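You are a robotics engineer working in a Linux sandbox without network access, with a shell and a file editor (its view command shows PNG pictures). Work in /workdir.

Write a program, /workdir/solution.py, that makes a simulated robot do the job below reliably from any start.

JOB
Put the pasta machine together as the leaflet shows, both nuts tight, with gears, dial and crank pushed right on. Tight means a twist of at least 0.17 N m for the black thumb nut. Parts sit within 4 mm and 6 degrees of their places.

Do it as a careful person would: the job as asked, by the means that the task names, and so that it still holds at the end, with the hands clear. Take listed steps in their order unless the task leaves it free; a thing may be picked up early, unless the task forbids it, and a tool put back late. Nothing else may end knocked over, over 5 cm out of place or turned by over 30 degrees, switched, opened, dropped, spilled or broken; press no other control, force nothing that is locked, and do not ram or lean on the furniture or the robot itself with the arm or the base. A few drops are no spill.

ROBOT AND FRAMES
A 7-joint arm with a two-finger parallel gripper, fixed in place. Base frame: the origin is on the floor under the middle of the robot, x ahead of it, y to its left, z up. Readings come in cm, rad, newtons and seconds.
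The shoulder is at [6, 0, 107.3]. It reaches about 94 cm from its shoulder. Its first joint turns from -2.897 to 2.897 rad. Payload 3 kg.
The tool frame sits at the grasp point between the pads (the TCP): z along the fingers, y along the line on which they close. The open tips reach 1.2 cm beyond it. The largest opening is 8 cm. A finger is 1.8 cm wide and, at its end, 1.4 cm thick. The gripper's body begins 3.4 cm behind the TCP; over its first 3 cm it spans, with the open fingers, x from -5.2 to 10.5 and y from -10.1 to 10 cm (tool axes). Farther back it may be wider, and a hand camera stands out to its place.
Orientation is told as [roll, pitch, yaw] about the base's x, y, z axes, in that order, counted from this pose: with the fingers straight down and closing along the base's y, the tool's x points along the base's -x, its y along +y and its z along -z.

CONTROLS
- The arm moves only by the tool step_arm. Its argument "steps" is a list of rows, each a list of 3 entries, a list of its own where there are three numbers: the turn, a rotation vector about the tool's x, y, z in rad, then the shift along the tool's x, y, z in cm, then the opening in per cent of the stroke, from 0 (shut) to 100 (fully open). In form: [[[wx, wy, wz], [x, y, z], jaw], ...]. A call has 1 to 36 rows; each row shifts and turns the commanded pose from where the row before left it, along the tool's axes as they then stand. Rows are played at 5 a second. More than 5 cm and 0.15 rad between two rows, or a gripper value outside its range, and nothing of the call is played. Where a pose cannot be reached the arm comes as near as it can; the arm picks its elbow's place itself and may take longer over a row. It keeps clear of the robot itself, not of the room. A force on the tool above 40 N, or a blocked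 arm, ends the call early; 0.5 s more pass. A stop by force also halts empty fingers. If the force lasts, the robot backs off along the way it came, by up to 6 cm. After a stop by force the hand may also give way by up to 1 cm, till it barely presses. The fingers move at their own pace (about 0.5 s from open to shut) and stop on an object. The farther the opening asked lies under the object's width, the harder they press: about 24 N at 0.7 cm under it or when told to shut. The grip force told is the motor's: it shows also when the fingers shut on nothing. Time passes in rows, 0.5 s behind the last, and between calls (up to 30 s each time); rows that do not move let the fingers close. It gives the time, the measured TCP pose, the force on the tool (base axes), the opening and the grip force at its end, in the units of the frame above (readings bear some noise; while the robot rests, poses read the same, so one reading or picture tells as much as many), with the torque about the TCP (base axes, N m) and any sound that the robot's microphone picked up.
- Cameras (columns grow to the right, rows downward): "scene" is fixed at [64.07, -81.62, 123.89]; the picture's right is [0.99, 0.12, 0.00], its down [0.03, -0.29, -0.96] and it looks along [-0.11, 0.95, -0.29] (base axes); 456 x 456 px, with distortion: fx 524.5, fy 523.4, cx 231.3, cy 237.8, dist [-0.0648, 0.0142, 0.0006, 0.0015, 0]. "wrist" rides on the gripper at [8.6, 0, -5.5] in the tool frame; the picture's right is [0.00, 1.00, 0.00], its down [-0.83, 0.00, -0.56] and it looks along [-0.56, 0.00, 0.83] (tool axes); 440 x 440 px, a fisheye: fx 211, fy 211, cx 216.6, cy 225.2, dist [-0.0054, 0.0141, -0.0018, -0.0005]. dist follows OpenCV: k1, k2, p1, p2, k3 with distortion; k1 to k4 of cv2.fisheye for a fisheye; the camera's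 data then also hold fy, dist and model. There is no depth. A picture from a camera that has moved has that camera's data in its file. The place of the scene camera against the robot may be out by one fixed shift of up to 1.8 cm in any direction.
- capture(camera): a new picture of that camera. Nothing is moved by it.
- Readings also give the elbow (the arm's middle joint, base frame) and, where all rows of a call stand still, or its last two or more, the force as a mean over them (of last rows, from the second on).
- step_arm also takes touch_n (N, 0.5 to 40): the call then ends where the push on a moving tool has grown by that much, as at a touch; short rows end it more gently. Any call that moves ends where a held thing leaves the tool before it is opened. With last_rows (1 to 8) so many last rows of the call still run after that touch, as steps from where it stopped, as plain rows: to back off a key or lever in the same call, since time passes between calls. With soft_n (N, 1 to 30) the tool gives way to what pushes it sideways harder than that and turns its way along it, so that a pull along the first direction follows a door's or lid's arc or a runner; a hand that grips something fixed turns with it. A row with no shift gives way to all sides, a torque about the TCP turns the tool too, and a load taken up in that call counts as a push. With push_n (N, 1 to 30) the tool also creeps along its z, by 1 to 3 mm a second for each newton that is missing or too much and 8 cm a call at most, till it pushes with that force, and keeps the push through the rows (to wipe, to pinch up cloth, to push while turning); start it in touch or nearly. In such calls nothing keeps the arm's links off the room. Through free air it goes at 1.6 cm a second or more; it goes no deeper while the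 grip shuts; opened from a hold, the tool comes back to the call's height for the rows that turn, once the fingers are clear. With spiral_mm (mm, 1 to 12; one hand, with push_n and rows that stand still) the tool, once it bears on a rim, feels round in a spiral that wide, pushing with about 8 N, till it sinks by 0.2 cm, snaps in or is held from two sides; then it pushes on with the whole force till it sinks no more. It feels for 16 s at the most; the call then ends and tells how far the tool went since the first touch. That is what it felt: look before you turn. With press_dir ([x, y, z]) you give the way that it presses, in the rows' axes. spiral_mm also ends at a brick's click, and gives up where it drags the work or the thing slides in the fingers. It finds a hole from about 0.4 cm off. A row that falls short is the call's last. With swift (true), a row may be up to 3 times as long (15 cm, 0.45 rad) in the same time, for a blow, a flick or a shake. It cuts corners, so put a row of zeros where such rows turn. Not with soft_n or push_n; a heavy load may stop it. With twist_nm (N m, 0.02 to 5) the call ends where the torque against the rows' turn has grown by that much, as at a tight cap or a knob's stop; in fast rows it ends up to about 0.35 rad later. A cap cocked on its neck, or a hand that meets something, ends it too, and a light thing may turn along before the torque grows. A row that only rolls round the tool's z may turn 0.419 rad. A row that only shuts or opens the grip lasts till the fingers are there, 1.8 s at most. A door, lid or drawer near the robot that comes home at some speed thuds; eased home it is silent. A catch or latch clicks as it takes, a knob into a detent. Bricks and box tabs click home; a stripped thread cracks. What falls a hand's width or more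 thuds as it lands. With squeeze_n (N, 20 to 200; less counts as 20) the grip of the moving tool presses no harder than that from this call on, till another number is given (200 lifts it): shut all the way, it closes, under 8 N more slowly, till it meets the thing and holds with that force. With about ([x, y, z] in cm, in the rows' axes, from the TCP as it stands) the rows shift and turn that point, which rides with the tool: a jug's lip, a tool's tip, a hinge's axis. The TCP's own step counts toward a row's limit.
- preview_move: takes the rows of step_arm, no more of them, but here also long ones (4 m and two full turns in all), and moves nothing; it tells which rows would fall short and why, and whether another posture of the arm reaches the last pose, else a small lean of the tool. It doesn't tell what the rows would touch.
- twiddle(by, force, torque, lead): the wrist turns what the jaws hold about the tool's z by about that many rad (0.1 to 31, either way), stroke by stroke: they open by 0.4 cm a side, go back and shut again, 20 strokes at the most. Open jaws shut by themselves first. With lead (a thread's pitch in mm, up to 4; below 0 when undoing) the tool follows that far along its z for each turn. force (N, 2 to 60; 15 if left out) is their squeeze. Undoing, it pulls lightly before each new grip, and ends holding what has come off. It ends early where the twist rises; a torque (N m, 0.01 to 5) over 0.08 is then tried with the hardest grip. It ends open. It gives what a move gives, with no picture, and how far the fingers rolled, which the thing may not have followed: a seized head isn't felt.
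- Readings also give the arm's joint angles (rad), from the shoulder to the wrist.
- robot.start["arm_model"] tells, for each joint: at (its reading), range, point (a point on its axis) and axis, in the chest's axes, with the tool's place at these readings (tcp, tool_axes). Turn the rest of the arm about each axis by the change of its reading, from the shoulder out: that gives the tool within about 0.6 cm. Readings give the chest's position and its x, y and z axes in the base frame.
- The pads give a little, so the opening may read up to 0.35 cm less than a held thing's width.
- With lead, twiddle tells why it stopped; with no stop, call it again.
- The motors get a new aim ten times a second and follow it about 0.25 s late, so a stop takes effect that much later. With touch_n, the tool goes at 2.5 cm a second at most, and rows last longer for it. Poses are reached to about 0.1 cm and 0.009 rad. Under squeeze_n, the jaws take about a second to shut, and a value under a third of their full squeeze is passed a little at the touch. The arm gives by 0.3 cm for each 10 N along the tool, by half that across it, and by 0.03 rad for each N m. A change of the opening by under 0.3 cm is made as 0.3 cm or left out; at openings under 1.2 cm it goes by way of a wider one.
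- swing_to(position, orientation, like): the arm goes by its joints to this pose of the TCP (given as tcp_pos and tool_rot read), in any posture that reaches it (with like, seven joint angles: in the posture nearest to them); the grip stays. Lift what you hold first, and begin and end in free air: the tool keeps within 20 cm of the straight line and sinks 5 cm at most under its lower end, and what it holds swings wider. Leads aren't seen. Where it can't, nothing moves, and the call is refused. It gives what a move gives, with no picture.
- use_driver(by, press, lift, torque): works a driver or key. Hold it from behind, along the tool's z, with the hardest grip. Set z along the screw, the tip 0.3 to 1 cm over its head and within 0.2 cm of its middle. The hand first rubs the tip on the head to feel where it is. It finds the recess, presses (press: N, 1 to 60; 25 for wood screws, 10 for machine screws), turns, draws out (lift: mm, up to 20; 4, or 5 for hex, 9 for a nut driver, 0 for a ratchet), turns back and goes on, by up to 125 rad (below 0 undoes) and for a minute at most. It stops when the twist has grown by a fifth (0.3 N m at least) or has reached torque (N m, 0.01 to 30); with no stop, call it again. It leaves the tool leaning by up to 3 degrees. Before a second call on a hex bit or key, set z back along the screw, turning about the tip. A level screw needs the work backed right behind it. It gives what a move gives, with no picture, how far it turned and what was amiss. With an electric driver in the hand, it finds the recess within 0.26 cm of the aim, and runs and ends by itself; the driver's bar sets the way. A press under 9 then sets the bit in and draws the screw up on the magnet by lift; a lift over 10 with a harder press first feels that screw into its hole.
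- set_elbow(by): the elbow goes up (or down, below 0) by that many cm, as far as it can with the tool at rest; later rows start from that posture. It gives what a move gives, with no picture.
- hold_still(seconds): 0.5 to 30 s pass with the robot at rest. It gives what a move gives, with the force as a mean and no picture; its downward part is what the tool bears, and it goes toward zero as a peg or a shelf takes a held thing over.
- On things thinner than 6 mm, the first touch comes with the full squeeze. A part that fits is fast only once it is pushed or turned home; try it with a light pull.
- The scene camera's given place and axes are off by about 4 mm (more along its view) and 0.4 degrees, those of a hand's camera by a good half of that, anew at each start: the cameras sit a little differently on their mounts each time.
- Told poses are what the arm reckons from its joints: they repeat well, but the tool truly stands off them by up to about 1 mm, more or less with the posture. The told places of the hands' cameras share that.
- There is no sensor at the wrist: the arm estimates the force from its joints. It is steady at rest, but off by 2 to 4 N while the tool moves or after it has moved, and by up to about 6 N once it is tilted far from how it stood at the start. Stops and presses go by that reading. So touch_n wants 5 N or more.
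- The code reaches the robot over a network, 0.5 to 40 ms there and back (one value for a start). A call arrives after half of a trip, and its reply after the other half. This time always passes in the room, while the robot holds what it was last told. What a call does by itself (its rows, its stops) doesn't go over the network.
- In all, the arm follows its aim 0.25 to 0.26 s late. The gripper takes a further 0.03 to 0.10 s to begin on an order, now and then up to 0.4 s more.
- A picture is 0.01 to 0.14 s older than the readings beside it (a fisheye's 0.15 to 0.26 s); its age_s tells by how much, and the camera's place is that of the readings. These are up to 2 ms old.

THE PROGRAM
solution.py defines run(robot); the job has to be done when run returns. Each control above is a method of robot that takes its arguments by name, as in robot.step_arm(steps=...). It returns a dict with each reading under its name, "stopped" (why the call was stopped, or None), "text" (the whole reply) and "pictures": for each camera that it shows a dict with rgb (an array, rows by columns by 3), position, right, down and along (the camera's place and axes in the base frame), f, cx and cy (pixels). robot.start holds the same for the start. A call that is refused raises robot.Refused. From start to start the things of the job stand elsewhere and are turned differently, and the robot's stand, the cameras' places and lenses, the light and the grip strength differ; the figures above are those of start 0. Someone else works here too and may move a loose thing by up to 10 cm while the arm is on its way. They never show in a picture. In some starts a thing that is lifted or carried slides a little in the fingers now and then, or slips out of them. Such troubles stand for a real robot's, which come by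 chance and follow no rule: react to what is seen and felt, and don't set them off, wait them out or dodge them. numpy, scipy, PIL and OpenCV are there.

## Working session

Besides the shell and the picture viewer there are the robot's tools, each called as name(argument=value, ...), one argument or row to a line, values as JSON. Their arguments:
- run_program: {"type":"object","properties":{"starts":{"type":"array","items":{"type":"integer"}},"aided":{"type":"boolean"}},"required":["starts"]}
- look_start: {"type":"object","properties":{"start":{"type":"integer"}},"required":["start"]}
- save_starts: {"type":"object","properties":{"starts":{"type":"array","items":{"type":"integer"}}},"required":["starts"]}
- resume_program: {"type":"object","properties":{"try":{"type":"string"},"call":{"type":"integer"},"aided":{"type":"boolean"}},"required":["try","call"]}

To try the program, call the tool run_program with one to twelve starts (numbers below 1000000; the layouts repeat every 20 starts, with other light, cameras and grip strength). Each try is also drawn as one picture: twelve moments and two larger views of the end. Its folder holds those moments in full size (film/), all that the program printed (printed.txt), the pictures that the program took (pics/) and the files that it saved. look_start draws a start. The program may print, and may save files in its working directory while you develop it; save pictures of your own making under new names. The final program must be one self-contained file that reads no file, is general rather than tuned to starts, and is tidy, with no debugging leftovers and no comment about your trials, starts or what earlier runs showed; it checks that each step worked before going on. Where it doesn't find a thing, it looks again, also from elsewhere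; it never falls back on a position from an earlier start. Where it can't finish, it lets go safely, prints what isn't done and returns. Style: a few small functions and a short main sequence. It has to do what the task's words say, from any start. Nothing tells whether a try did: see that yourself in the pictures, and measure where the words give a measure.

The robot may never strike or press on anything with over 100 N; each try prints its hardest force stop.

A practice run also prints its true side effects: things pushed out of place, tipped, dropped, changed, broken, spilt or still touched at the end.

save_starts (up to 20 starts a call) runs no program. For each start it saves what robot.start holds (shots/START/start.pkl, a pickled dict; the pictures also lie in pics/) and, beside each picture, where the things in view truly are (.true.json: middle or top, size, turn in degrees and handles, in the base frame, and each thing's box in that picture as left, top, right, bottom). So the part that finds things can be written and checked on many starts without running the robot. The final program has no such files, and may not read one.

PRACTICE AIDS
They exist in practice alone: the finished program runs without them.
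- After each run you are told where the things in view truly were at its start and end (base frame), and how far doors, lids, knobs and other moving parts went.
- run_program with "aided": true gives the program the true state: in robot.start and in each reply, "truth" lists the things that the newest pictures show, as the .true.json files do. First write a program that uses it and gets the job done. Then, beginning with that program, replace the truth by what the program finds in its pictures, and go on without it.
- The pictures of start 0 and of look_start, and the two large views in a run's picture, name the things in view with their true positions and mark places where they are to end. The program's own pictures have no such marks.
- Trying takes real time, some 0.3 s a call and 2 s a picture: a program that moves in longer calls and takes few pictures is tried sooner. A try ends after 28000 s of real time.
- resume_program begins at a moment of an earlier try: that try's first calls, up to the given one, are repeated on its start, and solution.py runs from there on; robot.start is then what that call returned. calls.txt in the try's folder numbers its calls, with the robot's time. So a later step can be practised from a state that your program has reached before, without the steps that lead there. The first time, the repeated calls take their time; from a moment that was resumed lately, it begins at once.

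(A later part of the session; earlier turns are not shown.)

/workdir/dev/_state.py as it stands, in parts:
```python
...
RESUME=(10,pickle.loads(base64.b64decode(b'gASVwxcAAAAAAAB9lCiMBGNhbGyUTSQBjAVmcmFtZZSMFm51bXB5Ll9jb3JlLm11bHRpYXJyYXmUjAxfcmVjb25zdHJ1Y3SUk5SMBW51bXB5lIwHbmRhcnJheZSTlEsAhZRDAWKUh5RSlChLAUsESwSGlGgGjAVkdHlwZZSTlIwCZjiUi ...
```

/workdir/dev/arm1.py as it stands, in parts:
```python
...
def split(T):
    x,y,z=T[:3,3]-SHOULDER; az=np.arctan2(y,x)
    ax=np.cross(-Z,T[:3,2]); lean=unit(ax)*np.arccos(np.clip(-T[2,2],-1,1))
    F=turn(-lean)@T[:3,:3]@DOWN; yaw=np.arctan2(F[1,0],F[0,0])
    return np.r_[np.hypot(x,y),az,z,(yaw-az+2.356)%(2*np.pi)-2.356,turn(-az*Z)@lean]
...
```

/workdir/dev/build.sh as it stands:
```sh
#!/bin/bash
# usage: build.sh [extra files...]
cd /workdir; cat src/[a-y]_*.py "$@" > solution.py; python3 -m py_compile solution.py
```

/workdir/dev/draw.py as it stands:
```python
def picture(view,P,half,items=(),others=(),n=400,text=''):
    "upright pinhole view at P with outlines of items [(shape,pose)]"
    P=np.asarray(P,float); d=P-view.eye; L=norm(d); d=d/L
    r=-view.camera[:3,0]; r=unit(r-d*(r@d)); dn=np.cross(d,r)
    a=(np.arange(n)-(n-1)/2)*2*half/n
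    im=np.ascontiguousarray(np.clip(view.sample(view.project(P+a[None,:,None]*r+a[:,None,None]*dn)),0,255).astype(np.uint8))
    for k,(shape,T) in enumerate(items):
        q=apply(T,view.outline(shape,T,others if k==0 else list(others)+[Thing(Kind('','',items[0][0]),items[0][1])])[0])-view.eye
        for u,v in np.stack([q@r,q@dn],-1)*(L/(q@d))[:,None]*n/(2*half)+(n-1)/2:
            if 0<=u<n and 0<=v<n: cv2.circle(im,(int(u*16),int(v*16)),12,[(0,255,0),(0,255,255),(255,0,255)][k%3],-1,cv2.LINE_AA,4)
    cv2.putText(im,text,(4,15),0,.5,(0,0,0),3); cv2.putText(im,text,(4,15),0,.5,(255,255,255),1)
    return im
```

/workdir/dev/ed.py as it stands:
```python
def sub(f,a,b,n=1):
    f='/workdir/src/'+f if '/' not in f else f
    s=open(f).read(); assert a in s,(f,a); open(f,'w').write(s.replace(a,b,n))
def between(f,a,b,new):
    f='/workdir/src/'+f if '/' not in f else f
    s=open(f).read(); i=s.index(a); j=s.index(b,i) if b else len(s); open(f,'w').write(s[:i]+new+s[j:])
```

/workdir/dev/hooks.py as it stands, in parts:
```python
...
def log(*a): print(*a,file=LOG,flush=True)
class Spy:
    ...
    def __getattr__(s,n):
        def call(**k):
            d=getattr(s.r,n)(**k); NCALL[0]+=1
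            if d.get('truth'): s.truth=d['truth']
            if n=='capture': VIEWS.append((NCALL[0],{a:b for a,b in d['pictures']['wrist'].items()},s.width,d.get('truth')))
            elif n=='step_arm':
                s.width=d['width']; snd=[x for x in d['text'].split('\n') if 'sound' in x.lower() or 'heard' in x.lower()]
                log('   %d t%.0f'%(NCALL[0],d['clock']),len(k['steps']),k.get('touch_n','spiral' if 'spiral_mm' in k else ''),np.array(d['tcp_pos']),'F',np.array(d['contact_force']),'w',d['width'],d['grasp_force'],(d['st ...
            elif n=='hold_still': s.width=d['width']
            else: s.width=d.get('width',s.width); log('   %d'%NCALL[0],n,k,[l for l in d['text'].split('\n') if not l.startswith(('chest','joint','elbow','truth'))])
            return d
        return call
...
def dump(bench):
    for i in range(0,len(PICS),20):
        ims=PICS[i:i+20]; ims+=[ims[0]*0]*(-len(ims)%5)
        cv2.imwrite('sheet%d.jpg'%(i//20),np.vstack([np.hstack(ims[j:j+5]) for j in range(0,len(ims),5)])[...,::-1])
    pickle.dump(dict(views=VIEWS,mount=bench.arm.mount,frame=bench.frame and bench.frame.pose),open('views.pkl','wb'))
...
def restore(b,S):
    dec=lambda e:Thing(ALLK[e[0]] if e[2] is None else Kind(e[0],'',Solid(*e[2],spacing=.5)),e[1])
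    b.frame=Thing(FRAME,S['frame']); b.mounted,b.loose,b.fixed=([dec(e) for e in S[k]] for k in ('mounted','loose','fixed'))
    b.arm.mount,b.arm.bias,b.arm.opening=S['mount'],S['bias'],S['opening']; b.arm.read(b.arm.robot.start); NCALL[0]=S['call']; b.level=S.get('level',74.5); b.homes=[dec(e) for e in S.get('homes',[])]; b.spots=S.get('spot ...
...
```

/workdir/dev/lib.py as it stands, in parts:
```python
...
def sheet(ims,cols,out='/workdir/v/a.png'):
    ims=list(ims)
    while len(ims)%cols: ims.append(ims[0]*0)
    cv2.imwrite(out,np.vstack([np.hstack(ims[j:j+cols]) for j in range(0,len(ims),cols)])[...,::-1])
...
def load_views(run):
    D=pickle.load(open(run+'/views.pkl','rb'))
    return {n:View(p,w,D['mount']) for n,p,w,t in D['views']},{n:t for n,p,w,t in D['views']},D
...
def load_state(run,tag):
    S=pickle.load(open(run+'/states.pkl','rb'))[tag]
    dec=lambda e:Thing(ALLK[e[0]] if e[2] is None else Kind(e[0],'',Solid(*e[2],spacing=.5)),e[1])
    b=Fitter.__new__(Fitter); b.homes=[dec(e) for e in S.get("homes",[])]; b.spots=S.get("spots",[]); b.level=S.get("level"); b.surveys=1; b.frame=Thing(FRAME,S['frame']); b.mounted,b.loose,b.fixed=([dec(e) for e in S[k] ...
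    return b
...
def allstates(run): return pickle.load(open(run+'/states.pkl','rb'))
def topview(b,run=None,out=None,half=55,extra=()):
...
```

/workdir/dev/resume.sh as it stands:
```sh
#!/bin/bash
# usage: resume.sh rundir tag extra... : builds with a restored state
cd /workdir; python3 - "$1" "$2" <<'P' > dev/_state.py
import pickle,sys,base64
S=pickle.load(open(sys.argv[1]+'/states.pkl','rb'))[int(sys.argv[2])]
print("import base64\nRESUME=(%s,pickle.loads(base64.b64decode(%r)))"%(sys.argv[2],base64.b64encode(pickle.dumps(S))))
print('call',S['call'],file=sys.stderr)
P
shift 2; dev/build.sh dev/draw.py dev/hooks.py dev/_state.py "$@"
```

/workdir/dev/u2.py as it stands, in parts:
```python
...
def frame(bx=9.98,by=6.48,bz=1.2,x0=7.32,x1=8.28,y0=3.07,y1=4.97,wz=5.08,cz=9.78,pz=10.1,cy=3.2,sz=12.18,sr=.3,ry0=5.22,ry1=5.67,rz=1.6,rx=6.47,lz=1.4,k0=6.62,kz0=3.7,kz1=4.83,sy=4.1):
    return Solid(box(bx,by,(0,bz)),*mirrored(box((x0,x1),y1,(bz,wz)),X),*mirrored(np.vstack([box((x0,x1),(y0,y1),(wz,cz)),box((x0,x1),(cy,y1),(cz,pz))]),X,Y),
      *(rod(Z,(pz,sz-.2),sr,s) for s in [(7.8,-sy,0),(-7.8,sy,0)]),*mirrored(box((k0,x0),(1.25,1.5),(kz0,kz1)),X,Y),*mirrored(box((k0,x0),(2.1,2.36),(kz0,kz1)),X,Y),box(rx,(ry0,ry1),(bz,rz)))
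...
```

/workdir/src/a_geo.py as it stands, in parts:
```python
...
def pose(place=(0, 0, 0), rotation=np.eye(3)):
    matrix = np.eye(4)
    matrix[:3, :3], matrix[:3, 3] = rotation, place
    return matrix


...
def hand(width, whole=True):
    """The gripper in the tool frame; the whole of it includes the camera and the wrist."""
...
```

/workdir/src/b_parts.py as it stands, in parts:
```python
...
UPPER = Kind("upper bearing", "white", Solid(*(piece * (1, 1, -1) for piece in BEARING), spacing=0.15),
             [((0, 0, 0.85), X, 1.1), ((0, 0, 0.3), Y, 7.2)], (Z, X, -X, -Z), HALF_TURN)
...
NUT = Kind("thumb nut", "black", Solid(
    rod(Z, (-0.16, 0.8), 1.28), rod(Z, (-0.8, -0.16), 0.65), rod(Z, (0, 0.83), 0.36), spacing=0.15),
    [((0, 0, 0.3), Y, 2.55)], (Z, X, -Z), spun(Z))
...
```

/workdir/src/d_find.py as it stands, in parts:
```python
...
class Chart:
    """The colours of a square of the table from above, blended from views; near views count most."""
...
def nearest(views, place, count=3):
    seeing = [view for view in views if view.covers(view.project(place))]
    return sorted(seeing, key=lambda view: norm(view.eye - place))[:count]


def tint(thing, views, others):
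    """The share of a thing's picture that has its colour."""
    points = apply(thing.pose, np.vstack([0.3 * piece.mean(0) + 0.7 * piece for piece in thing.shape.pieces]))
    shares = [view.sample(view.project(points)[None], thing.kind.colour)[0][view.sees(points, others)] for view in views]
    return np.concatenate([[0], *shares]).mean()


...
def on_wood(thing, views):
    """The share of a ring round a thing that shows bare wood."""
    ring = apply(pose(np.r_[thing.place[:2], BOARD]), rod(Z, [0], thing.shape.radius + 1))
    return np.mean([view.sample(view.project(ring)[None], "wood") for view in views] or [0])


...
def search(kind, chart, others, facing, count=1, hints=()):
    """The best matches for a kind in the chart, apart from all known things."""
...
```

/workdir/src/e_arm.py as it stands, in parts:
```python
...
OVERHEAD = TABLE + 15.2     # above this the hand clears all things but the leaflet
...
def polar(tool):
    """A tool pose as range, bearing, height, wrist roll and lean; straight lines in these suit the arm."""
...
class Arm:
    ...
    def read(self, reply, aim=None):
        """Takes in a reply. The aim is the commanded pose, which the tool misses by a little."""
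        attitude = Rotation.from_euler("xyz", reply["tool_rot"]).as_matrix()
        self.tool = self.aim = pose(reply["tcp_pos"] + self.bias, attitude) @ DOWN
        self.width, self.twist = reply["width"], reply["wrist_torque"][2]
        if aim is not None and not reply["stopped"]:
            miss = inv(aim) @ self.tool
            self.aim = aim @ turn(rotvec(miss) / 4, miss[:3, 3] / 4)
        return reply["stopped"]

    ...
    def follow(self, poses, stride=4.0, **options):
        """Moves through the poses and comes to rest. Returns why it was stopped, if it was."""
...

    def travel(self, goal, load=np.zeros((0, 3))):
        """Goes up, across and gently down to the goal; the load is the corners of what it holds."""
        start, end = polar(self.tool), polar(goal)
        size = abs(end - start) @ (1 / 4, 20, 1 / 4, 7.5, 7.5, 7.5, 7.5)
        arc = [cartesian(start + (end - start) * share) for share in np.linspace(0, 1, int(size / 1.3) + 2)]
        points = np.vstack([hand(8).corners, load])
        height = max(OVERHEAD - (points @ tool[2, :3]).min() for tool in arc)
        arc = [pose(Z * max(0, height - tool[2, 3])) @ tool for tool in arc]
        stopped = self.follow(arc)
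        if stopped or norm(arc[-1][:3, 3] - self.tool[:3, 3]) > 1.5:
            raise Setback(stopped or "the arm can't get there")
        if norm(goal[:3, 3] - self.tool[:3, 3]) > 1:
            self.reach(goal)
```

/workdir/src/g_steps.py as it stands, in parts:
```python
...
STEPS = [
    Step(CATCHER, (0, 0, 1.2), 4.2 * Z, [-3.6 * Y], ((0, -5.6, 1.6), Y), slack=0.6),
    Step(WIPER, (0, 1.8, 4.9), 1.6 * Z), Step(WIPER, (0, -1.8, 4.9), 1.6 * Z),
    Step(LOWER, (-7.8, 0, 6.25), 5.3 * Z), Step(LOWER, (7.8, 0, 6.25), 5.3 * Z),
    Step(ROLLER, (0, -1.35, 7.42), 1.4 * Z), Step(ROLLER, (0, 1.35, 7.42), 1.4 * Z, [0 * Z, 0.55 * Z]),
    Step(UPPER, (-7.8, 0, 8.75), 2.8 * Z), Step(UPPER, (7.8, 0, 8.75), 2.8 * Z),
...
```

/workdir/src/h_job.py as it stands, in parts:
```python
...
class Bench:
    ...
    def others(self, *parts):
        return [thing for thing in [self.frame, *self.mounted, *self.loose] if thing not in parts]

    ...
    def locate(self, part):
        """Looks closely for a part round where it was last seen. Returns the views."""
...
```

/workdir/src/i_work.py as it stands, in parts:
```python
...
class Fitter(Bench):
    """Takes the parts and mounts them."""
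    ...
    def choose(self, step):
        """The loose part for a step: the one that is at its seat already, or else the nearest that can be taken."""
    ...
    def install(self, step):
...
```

```bash
cd /workdir; python3 - <<'P'
exec(open('/workdir/dev/ed.py').read())
sub('/workdir/dev/hooks.py',"(d['stopped'] or '')[:70],*snd)","(d['stopped'] or '')[:70],*snd,'q',np.array(d['joint angles']),*[x[:260] for x in d['text'].split('\\n') if 'short' in x])")
P
cat > dev/x5.py <<'P'
def run(robot):
    b=Fitter(Spy(robot)); restore(b,RESUME[1]); log(robot.start['text'])
    part=b.choose(STEPS[5]); log(part.place)
    try: b.locate(part)
    except Setback: pass
    d=b.arm.robot.hold_still(seconds=.5); log(d['text'])
    d=robot.step_arm(steps=[[[0,0,0],[0,1,0],100]]*2); log(d['text'])
    d=robot.step_arm(steps=[[[0,0,0],[0,-1,0],100]]*2); log(d['text'])
    log(robot.preview_move(steps=[[[0,0,0],[0,-10,0],100]]))
    log(robot.preview_move(steps=[[[0,0,0],[0,10,0],100]]))
P
dev/resume.sh runs/023_start41 5 dev/x5.py
```

```text
call 181
```

resume_program(
  try="023_start41",
  call=181,
  aided=true,
)

```text
start 41: the program ran to its end; ended at 429 s after 6 calls; force stops 1, the hardest at 40 N; side effects: none; picture: runs/024_start41/film.png
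truly, at the start (base frame, cm): pasta machine frame middle [38.0, -26.2, 80.6], turned -147.0 degrees; lower bearing middle [70.9, -2.6, 76.5], turned -39.0 degrees; upper bearing middle [58.2, -8.7, 76.5], turned -131.0 degrees; roller wiper middle [65.6, -12.4, 76.4], turned -131.0 degrees; pasta roller middle [19.4, -54.4, 76.9], turned 138.0 degrees; brass gear middle [11.9, -37.0, 76.9], turned 43.0 degrees; lower bearing middle [59.2, 9.4, 76.5], turned 105.0 degrees; upper bearing middle [54.6, -12.8, 76.5], turned -131.0 degrees; roller wiper middle [69.4, -15.7, 76.4], turned -131.0 degrees; pasta roller middle [23.7, -58.6, 76.9], turned 138.0 degrees; brass gear middle [7.7, -41.3, 76.9], turned 43.0 degrees; thickness dial middle [54.8, 4.1, 77.2], turned 47.0 degrees; pasta crank middle [63.2, -0.6, 76.9], turned 139.0 degrees; roller cover middle [14.6, -47.1, 76.4], turned -134.0 degrees; feed hopper middle [44.2, -45.6, 77.2], turned -135.0 degrees; flour catcher middle [55.9, -34.0, 76.6], turned -135.0 degrees
truly, at the end (base frame, cm): pasta machine frame middle [37.9, -26.1, 80.6], turned -146.0 degrees; lower bearing middle [44.4, -21.8, 80.7], turned 34.0 degrees; upper bearing middle [58.2, -8.7, 76.5], turned -131.0 degrees; roller wiper middle [38.9, -27.7, 79.4], turned -146.0 degrees; pasta roller middle [19.4, -54.4, 76.9], turned 138.0 degrees; brass gear middle [11.9, -37.0, 76.9], turned 43.0 degrees; lower bearing middle [31.4, -30.4, 80.7], turned 34.0 degrees; upper bearing middle [54.6, -12.8, 76.5], turned -131.0 degrees; roller wiper middle [36.9, -24.6, 79.4], turned -146.0 degrees; pasta roller middle [23.7, -58.6, 76.9], turned 138.0 degrees; brass gear middle [7.7, -41.3, 76.9], turned 43.0 degrees; thickness dial middle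 [54.8, 4.1, 77.2], turned 62.0 degrees; pasta crank middle [63.2, -0.6, 76.9], turned 139.0 degrees; roller cover middle [14.6, -47.1, 76.4], turned -134.0 degrees; feed hopper middle [44.2, -45.6, 77.2], turned -135.0 degrees; flour catcher middle [37.8, -25.8, 77.0], turned -146.0 degrees
```

```bash
cd /workdir; cut -c1-700 runs/024_start41/log.txt | grep -v "^truth\|^chest"
```

```text
clock: 424.7
tcp_pos: [29.61, -41.96, 91.54]
tool_rot: [0.002, 0.0, -0.977]
contact_force: [-1.3, 0.5, -0.1]
mean force: [-1.33, 0.51, 0.0]
wrist_torque: [-0.09, 0.0, 0.01]
width: 7.99
grasp_force: 0.1
joint angles: [-2.798, -0.333, 1.766, 2.429, 0.517, 0.712, -0.45]
elbow: [19.92, -3.62, 136.61]
stops so far: 1, the hardest at 40 N
 plan roller w 2.5 tcp in part [-0.   0.   0.3] picktilt 6 room 0.25 lean [-0.  0.] cam [1. 0.] end [ 0.   -1.35  7.42]
[ 19.56 -54.61  76.49]
   182 t426 11  [ 24.82 -45.65  91.68] F [-0.2  0.5  0.3] w 7.99 0.0  q [-2.86 -1.09  1.58  2.31  1.21  1.24 -0.87] out of reach, approached as far as the arm can: row 4 (row 4: joint 1 at its end (1 is at the shoulder); short by 1.4 cm and 0.017 rad)
 SETBACK the arm can't get there
clock: 427.4
tcp_pos: [24.79, -45.65, 91.66]
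tool_rot: [0.0, 0.002, -1.087]
contact_force: [-0.3, 0.4, 0.0]
mean force: [-0.21, 0.41, -0.01]
wrist_torque: [-0.18, 0.08, -0.02]
width: 7.99
grasp_force: 0.1
joint angles: [-2.859, -1.084, 1.585, 2.307, 1.204, 1.243, -0.873]
elbow: [35.19, -0.1, 121.99]
stops so far: 1, the hardest at 40 N
clock: 428.4
tcp_pos: [26.52, -44.75, 91.67]
tool_rot: [-0.002, 0.002, -1.087]
contact_force: [-0.6, 0.7, 0.5]
wrist_torque: [-0.3, -0.05, 0.04]
width: 7.99
grasp_force: 0.1
joint angles: [-2.815, -1.084, 1.583, 2.313, 1.204, 1.241, -0.834]
elbow: [35.1, 1.1, 122.0]
joints allow a turn about the tool's z of: [2.967, -2.967]
stops so far: 1, the hardest at 40 N
clock: 429.3
tcp_pos: [24.77, -45.64, 91.65]
tool_rot: [0.001, 0.002, -1.087]
contact_force: [-0.9, 0.9, -0.5]
wrist_torque: [-0.18, -0.09, -0.03]
width: 7.99
grasp_force: 0.1
joint angles: [-2.859, -1.072, 1.587, 2.309, 1.197, 1.234, -0.871]
elbow: [35.0, -0.2, 122.33]
joints allow a turn about the tool's z of: [2.967, -2.793]
stops so far: 1, the hardest at 40 N
{'stopped': None, 'text': 'would fall short: row 1 (row 1: joint 1 at its end (1 is at the shoulder); short by 9.9 cm and 0.0 rad; another posture of the arm reaches the last pose)', 'would fall short': 'row 1 (row 1: joint 1 at its end (1 is at the shoulder); short by 9.9 cm and 0.0 rad; another posture of the arm reaches the last pose)', 'truth': [{'name': 'pasta machine frame', 'centre': [37.9, -26.1, 80.6], 'size': [20.0, 13.0, 12.2], 'yaw': -146.0, 'tilt': 0, 'foot_top_z': [74.5, 86.7]}, {'name': 'lower bearing', 'centre': [44.4, -21.8, 80.7], 'size': [1.7, 7.2, 2.5], 'yaw': 34.0, 'tilt': 0, 'foot_top_z': [79.5, 82.0]}, {'name': 'upper bearing', 'centre': [58.2, -8.7, 76.5], 'size': [1.
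{'stopped': None, 'text': 'every row is in reach', 'every row is in reach': '', 'truth': [{'name': 'pasta machine frame', 'centre': [37.9, -26.1, 80.6], 'size': [20.0, 13.0, 12.2], 'yaw': -146.0, 'tilt': 0, 'foot_top_z': [74.5, 86.7]}, {'name': 'lower bearing', 'centre': [44.4, -21.8, 80.7], 'size': [1.7, 7.2, 2.5], 'yaw': 34.0, 'tilt': 0, 'foot_top_z': [79.5, 82.0]}, {'name': 'upper bearing', 'centre': [58.2, -8.7, 76.5], 'size': [1.7, 7.2, 2.5], 'yaw': -131.0, 'tilt': 0, 'foot_top_z': [75.3, 77.8]}, {'name': 'roller wiper', 'centre': [38.9, -27.7, 79.4], 'size': [14.4, 0.4, 2.2], 'yaw': -146.0, 'tilt': 0, 'foot_top_z': [78.3, 80.5]}, {'name': 'pasta roller', 'centre': [19.4, -54.4, 76.9], 
```

```bash
cd /workdir; python3 - <<'P'
exec(open('/workdir/dev/ed.py').read())
sub('e_arm.py','''        self.width, self.twist = reply["width"], reply["wrist_torque"][2]
''','''        self.reply, self.width, self.twist = reply, reply["width"], reply["wrist_torque"][2]
''')
sub('e_arm.py','''    def travel(self, goal, load=np.zeros((0, 3))):
        """Goes up, across and gently down to the goal; the load is the corners of what it holds."""
        start, end = polar(self.tool), polar(goal)
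''','''    def straighten(self, height):
        """Rises and undoes a twist of the upper arm, which would bring the first joint to its stop."""
        self.follow([pose(Z * max(0, height - self.tool[2, 3])) @ self.aim])
        _, bearing, _, roll = polar(self.tool)[:4]
        like = [bearing, 0, 0, self.reply["joint angles"][3], 0, 1, -roll]
        self.read(self.robot.swing_to(position=self.reply["tcp_pos"], orientation=self.reply["tool_rot"], like=like))

    def travel(self, goal, load=np.zeros((0, 3))):
        """Goes up, across and gently down to the goal; the load is the corners of what it holds."""
        points = np.vstack([hand(8).corners, load])
        if abs(self.reply["joint angles"][2]) > 0.7:
            self.straighten(OVERHEAD + 5 - (points @ self.tool[2, :3]).min())
        start, end = polar(self.tool), polar(goal)
''')
sub('e_arm.py','''        points = np.vstack([hand(8).corners, load])
        height = max(''','''        height = max(''')
sub('/workdir/dev/hooks.py',"""else: s.width=d.get('width',s.width); log('   %d'%NCALL[0],n,k,[l for l in d['text'].split('\\n') if not l.startswith(('chest','joint','elbow','truth'))])""","""else: s.width=d.get('width',s.width); log('   %d t%.0f'%(NCALL[0],d['clock']),n,np.array(d['tcp_pos']),np.array(k.get('position',0)),d['stopped'],'q',np.array(d['joint angles']))""")
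P
cat > dev/x5.py <<'P'
def run(robot):
    b=Fitter(Spy(robot)); restore(b,RESUME[1])
    part=b.choose(STEPS[5]); log(part.place)
    b.install(STEPS[5]); dump(b)
P
dev/resume.sh runs/023_start41 5 dev/x5.py
```

```text
call 181
```

resume_program(
  try="023_start41",
  call=181,
)

```text
start 41: the program ran to its end; ended at 483 s after 26 calls; force stops 0; side effects: none; picture: runs/025_start41/film.png
truly, at the start (base frame, cm): pasta machine frame middle [38.0, -26.2, 80.6], turned -147.0 degrees; lower bearing middle [70.9, -2.6, 76.5], turned -39.0 degrees; upper bearing middle [58.2, -8.7, 76.5], turned -131.0 degrees; roller wiper middle [65.6, -12.4, 76.4], turned -131.0 degrees; pasta roller middle [19.4, -54.4, 76.9], turned 138.0 degrees; brass gear middle [11.9, -37.0, 76.9], turned 43.0 degrees; lower bearing middle [59.2, 9.4, 76.5], turned 105.0 degrees; upper bearing middle [54.6, -12.8, 76.5], turned -131.0 degrees; roller wiper middle [69.4, -15.7, 76.4], turned -131.0 degrees; pasta roller middle [23.7, -58.6, 76.9], turned 138.0 degrees; brass gear middle [7.7, -41.3, 76.9], turned 43.0 degrees; thickness dial middle [54.8, 4.1, 77.2], turned 47.0 degrees; pasta crank middle [63.2, -0.6, 76.9], turned 139.0 degrees; roller cover middle [14.6, -47.1, 76.4], turned -134.0 degrees; feed hopper middle [44.2, -45.6, 77.2], turned -135.0 degrees; flour catcher middle [55.9, -34.0, 76.6], turned -135.0 degrees
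truly, at the end (base frame, cm): pasta machine frame middle [37.9, -26.1, 80.6], turned -146.0 degrees; lower bearing middle [44.4, -21.8, 80.7], turned 34.0 degrees; upper bearing middle [58.2, -8.7, 76.5], turned -131.0 degrees; roller wiper middle [38.9, -27.7, 79.4], turned -146.0 degrees; pasta roller middle [37.1, -25.0, 81.9], turned -56.0 degrees; brass gear middle [11.9, -36.9, 76.9], turned 54.0 degrees; lower bearing middle [31.4, -30.5, 80.7], turned 34.0 degrees; upper bearing middle [54.6, -12.8, 76.5], turned -131.0 degrees; pasta roller middle [23.7, -58.6, 76.9], turned 137.0 degrees; brass gear middle [7.7, -41.3, 76.9], turned 4.0 degrees; thickness dial middle [54.8, 4.1, 77.2], turned 62.0 degrees; pasta crank middle [63.2, -0.6, 76.9], turned 139.0 degrees; roller cover middle [14.6, -47.1, 76.4], turned -134.0 degrees; feed hopper middle [44.2, -45.6, 77.2], turned -135.0 degrees; flour catcher middle [37.8, -25.8, 77.0], turned -146.0 degrees; black thumb nut middle [0.5, -41.7, 75.7], turned -129.0 degrees
```

```bash
cd /workdir; cut -c1-190 runs/025_start41/log.txt | head -50
```

```text
 plan roller w 2.5 tcp in part [-0.   0.   0.3] picktilt 6 room 0.25 lean [-0.  0.] cam [1. 0.] end [ 0.   -1.35  7.42]
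[ 19.56 -54.61  76.49]
 plan roller w 2.5 tcp in part [-0.   0.   0.3] picktilt 6 room 0.25 lean [-0.  0.] cam [1. 0.] end [ 0.   -1.35  7.42]
   182 t426 4  [ 29.64 -41.94  95.96] F [-1.   0.9 -0.4] w 7.99 0.0  q [-2.53 -0.32  1.47  2.41  0.45  0.82 -0.41]
   183 t429 swing_to [ 29.67 -41.99  95.91] [ 29.64 -41.94  95.96] None q [-1.14 -0.03  0.08  2.42  0.01  0.75 -0.09]
   184 t432 12  [ 11.64 -51.93  91.55] F [-0.4  0.5  0.6] w 7.99 0.0  q [-1.31  0.16 -0.15  2.31  0.04  0.67 -0.16]
   186 t435 11  [ 27.75 -58.35  91.5 ] F [-1.6 -0.1 -0.2] w 7.99 0.0  q [-1.14  0.41 -0.08  1.93  0.05  0.8   0.08]
 locate roller [ 19.44 -54.5   76.99] tilt 11.0
 plan roller w 2.5 tcp in part [ 0.   0.  -0.6] picktilt 4 room 0.41 lean [0. 0.] cam [ 1. -0.] end [ 0.   -1.35  7.42]
   188 t444 22  [ 19.66 -54.7   91.21] F [-1.1  1.3  0.5] w 3.3 0.1  q [-1.46  0.29  0.14  2.12 -0.1   0.8  -2.06]
   189 t449 12 8 [ 19.64 -54.77  81.59] F [-0.8  1.2  0. ] w 3.3 0.1  q [-1.43  0.48  0.11  2.12 -0.14  0.6  -2.03]
   191 t451 6 8 [ 19.54 -54.56  78.46] F [-0.8  0.3  0.6] w 3.3 0.1  q [-1.42  0.55  0.09  2.11 -0.16  0.54 -2.01]
   192 t452 3 8 [ 19.5  -54.48  77.64] F [-0.7  1.1  0.4] w 3.3 0.1  q [-1.41  0.57  0.08  2.11 -0.16  0.52 -2.01]
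   193 t454 5  [ 19.52 -54.49  77.65] F [ 0.1  0.5 -0.3] w 2.41 37.7  q [-1.41  0.57  0.08  2.11 -0.16  0.52 -2.01]
   194 t456 5 25 [ 19.51 -54.51  80.61] F [-0.3  1.  -3.2] w 2.41 36.2  q [-1.42  0.5   0.09  2.12 -0.15  0.58 -2.02]
   195 t462 25  [ 37.12 -25.02  91.75] F [-0.6  0.4 -2.2] w 2.41 36.8  q [-1.1  -0.18  0.44  2.72  0.14  0.59 -1.38]
   196 t465 8 8 [ 37.17 -25.02  86.35] F [-0.4  1.  -1.5] w 2.41 36.6  q [-1.11  0.    0.44  2.73  0.01  0.41 -1.28]
 track roller [ 0.03 -1.36 11.12] [-0.1  0.3  0. ] hold [-0.04  0.01  0.66] frame [ 37.93 -26.06  74.6 ] sc 0.68 0.88
   198 t467 5 8 [ 37.23 -25.1   84.06] F [-1.  -0.3 -1.4] w 2.41 36.9  q [-1.11  0.08  0.41  2.72 -0.09  0.34 -1.21]
 track roller [ 0.04 -1.28  8.84] [-0.1  0.4 -0. ] hold [-0.05  0.02  0.66] frame [ 37.93 -26.05  74.6 ] sc 0.76 0.86
   200 t469 3 8 [ 37.25 -25.06  84.05] F [-0.5  0.6 -2.9] w 2.41 37.4  q [-1.11  0.08  0.41  2.72 -0.12  0.34 -1.19]
   201 t471 9 8 [ 37.27 -25.07  82.66] F [-1.1  1.3 -2. ] w 2.41 37.3 stopped in row 7: the force on the tool changed by as much as was aske q [-1.09  0.13  0.38  2.72 -0.18  0.3  -1.14]
 lacking 0.02
 lacking 0.02
   202 t472 5  [ 37.27 -25.07  82.66] F [-0.7  1.6  0. ] w 3.23 0.0  q [-1.09  0.13  0.38  2.72 -0.18  0.3  -1.14]
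   203 t475 6 8 [ 37.28 -25.03  86.59] F [-1.1  0.7 -0.6] w 3.23 0.2  q [-1.1  -0.01  0.42  2.73 -0.    0.42 -1.26]
   204 t481 26  [ 36.06 -23.25  91.55] F [0.2 1.4 0.5] w 7.99 0.2  q [-1.22 -0.25  0.6   2.77  0.24  0.59  0.15]
   206 t483 11  [ 36.17 -37.63  91.65] F [-0.8  0.6  0.2] w 7.99 0.1  q [-1.37  0.06  0.47  2.45 -0.06  0.63  0.13]
 INSPECT roller off [-0.    0.01  0.  ] [ 0.1  0.1 -0. ] sc 0.69 0.90 [ 37.93 -26.06  74.6 ] 
```

```bash
cd /workdir; cat > dev/t8.py <<'P'
exec(open('/workdir/dev/lib.py').read())
ims=[]
for run,kind in (('runs/023_start56',UPPER),('runs/023_start25',NUT)):
    V,T,D=load_views(run); S=allstates(run); n0=S[min(S)]['call']; views=[V[n] for n in sorted(V) if n<n0][-10:]
    b=load_state(run,0); ch=Chart(views,b.frame.place,60)
    oth=[t for t in b.others() if t.kind is not kind and (kind is NUT or t.kind is not NUT)]
    f=search(kind,ch,oth,b.frame.pose[:3,0],4)
    for t in f:
        vs=nearest(views,t.place); print(run,kind.name,t.place,'%.2f'%t.score,'tint %.2f wood %.2f'%(tint(t,vs,oth),on_wood(t,vs)),t.pose[2,:3])
        ims.append(picture(vs[0],t.place,7,[(t.shape,t.pose)],[],300,'%.2f'%t.score))
    print([ (t['name'],t['centre']) for n in sorted(T) if T[n] for t in T[n] if kind.name.split()[0] in t['name']][:2])
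    while len(ims)%4: ims.append(ims[0]*0)
sheet(ims,4)
P
python3 dev/t8.py
```

```text
runs/023_start56 upper bearing [26.4   46.751 76.649] 0.88 tint 0.80 wood 0.98 [-0.018  0.008  1.   ]
runs/023_start56 upper bearing [74.828 43.748 76.255] 0.61 tint 0.81 wood 0.63 [ 0.711 -0.135  0.69 ]
runs/023_start56 upper bearing [63.519 57.67  76.052] 0.53 tint 0.71 wood 0.54 [-0.947  0.012 -0.321]
runs/023_start56 upper bearing [43.467 57.799 76.17 ] 0.50 tint 0.57 wood 0.95 [-0.908 -0.05   0.415]
[('upper bearing', [26.4, 46.8, 76.5]), ('upper bearing', [43.6, 58.1, 76.5])]
runs/023_start25 thumb nut [66.944  0.474 75.932] 0.85 tint 0.71 wood 0.98 [-0.03  -0.042  0.999]
runs/023_start25 thumb nut [ 6.778 50.952 76.348] 0.43 tint 0.99 wood 0.32 [-0.045  0.052  0.998]
runs/023_start25 thumb nut [ 60.787 -10.844  77.308] 0.40 tint 0.55 wood 0.72 [ 0.866  0.397 -0.304]
runs/023_start25 thumb nut [ 5.093 53.987 75.891] 0.37 tint 0.71 wood 0.47 [ 0.96   0.002 -0.282]
[]
```

View /workdir/v/a.png

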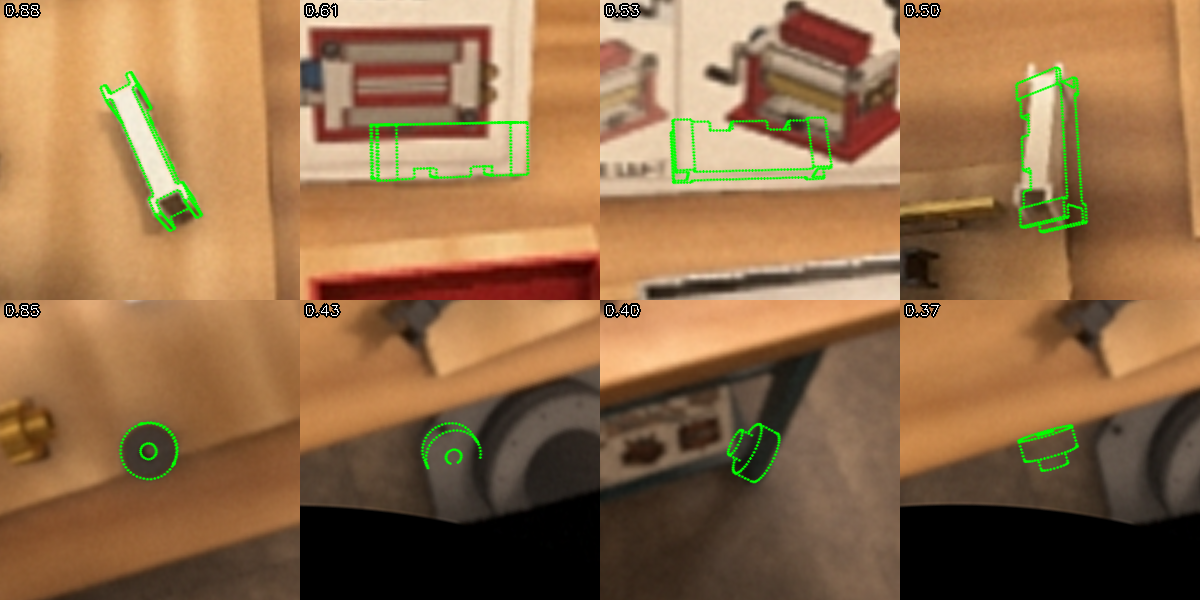

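```bash
cd /workdir; cat > dev/t9.py <<'P'
exec(open('/workdir/dev/lib.py').read())
ims=[]
for run in sys.argv[1:]:
    b=load_state(run,0); im=topview(b,run,half=60); ims.append(cv2.resize(im,None,fx=1.5,fy=1.5))
sheet(ims,2)
P
python3 dev/t9.py runs/023_start25 runs/023_start30
```

```text
(no output)
```

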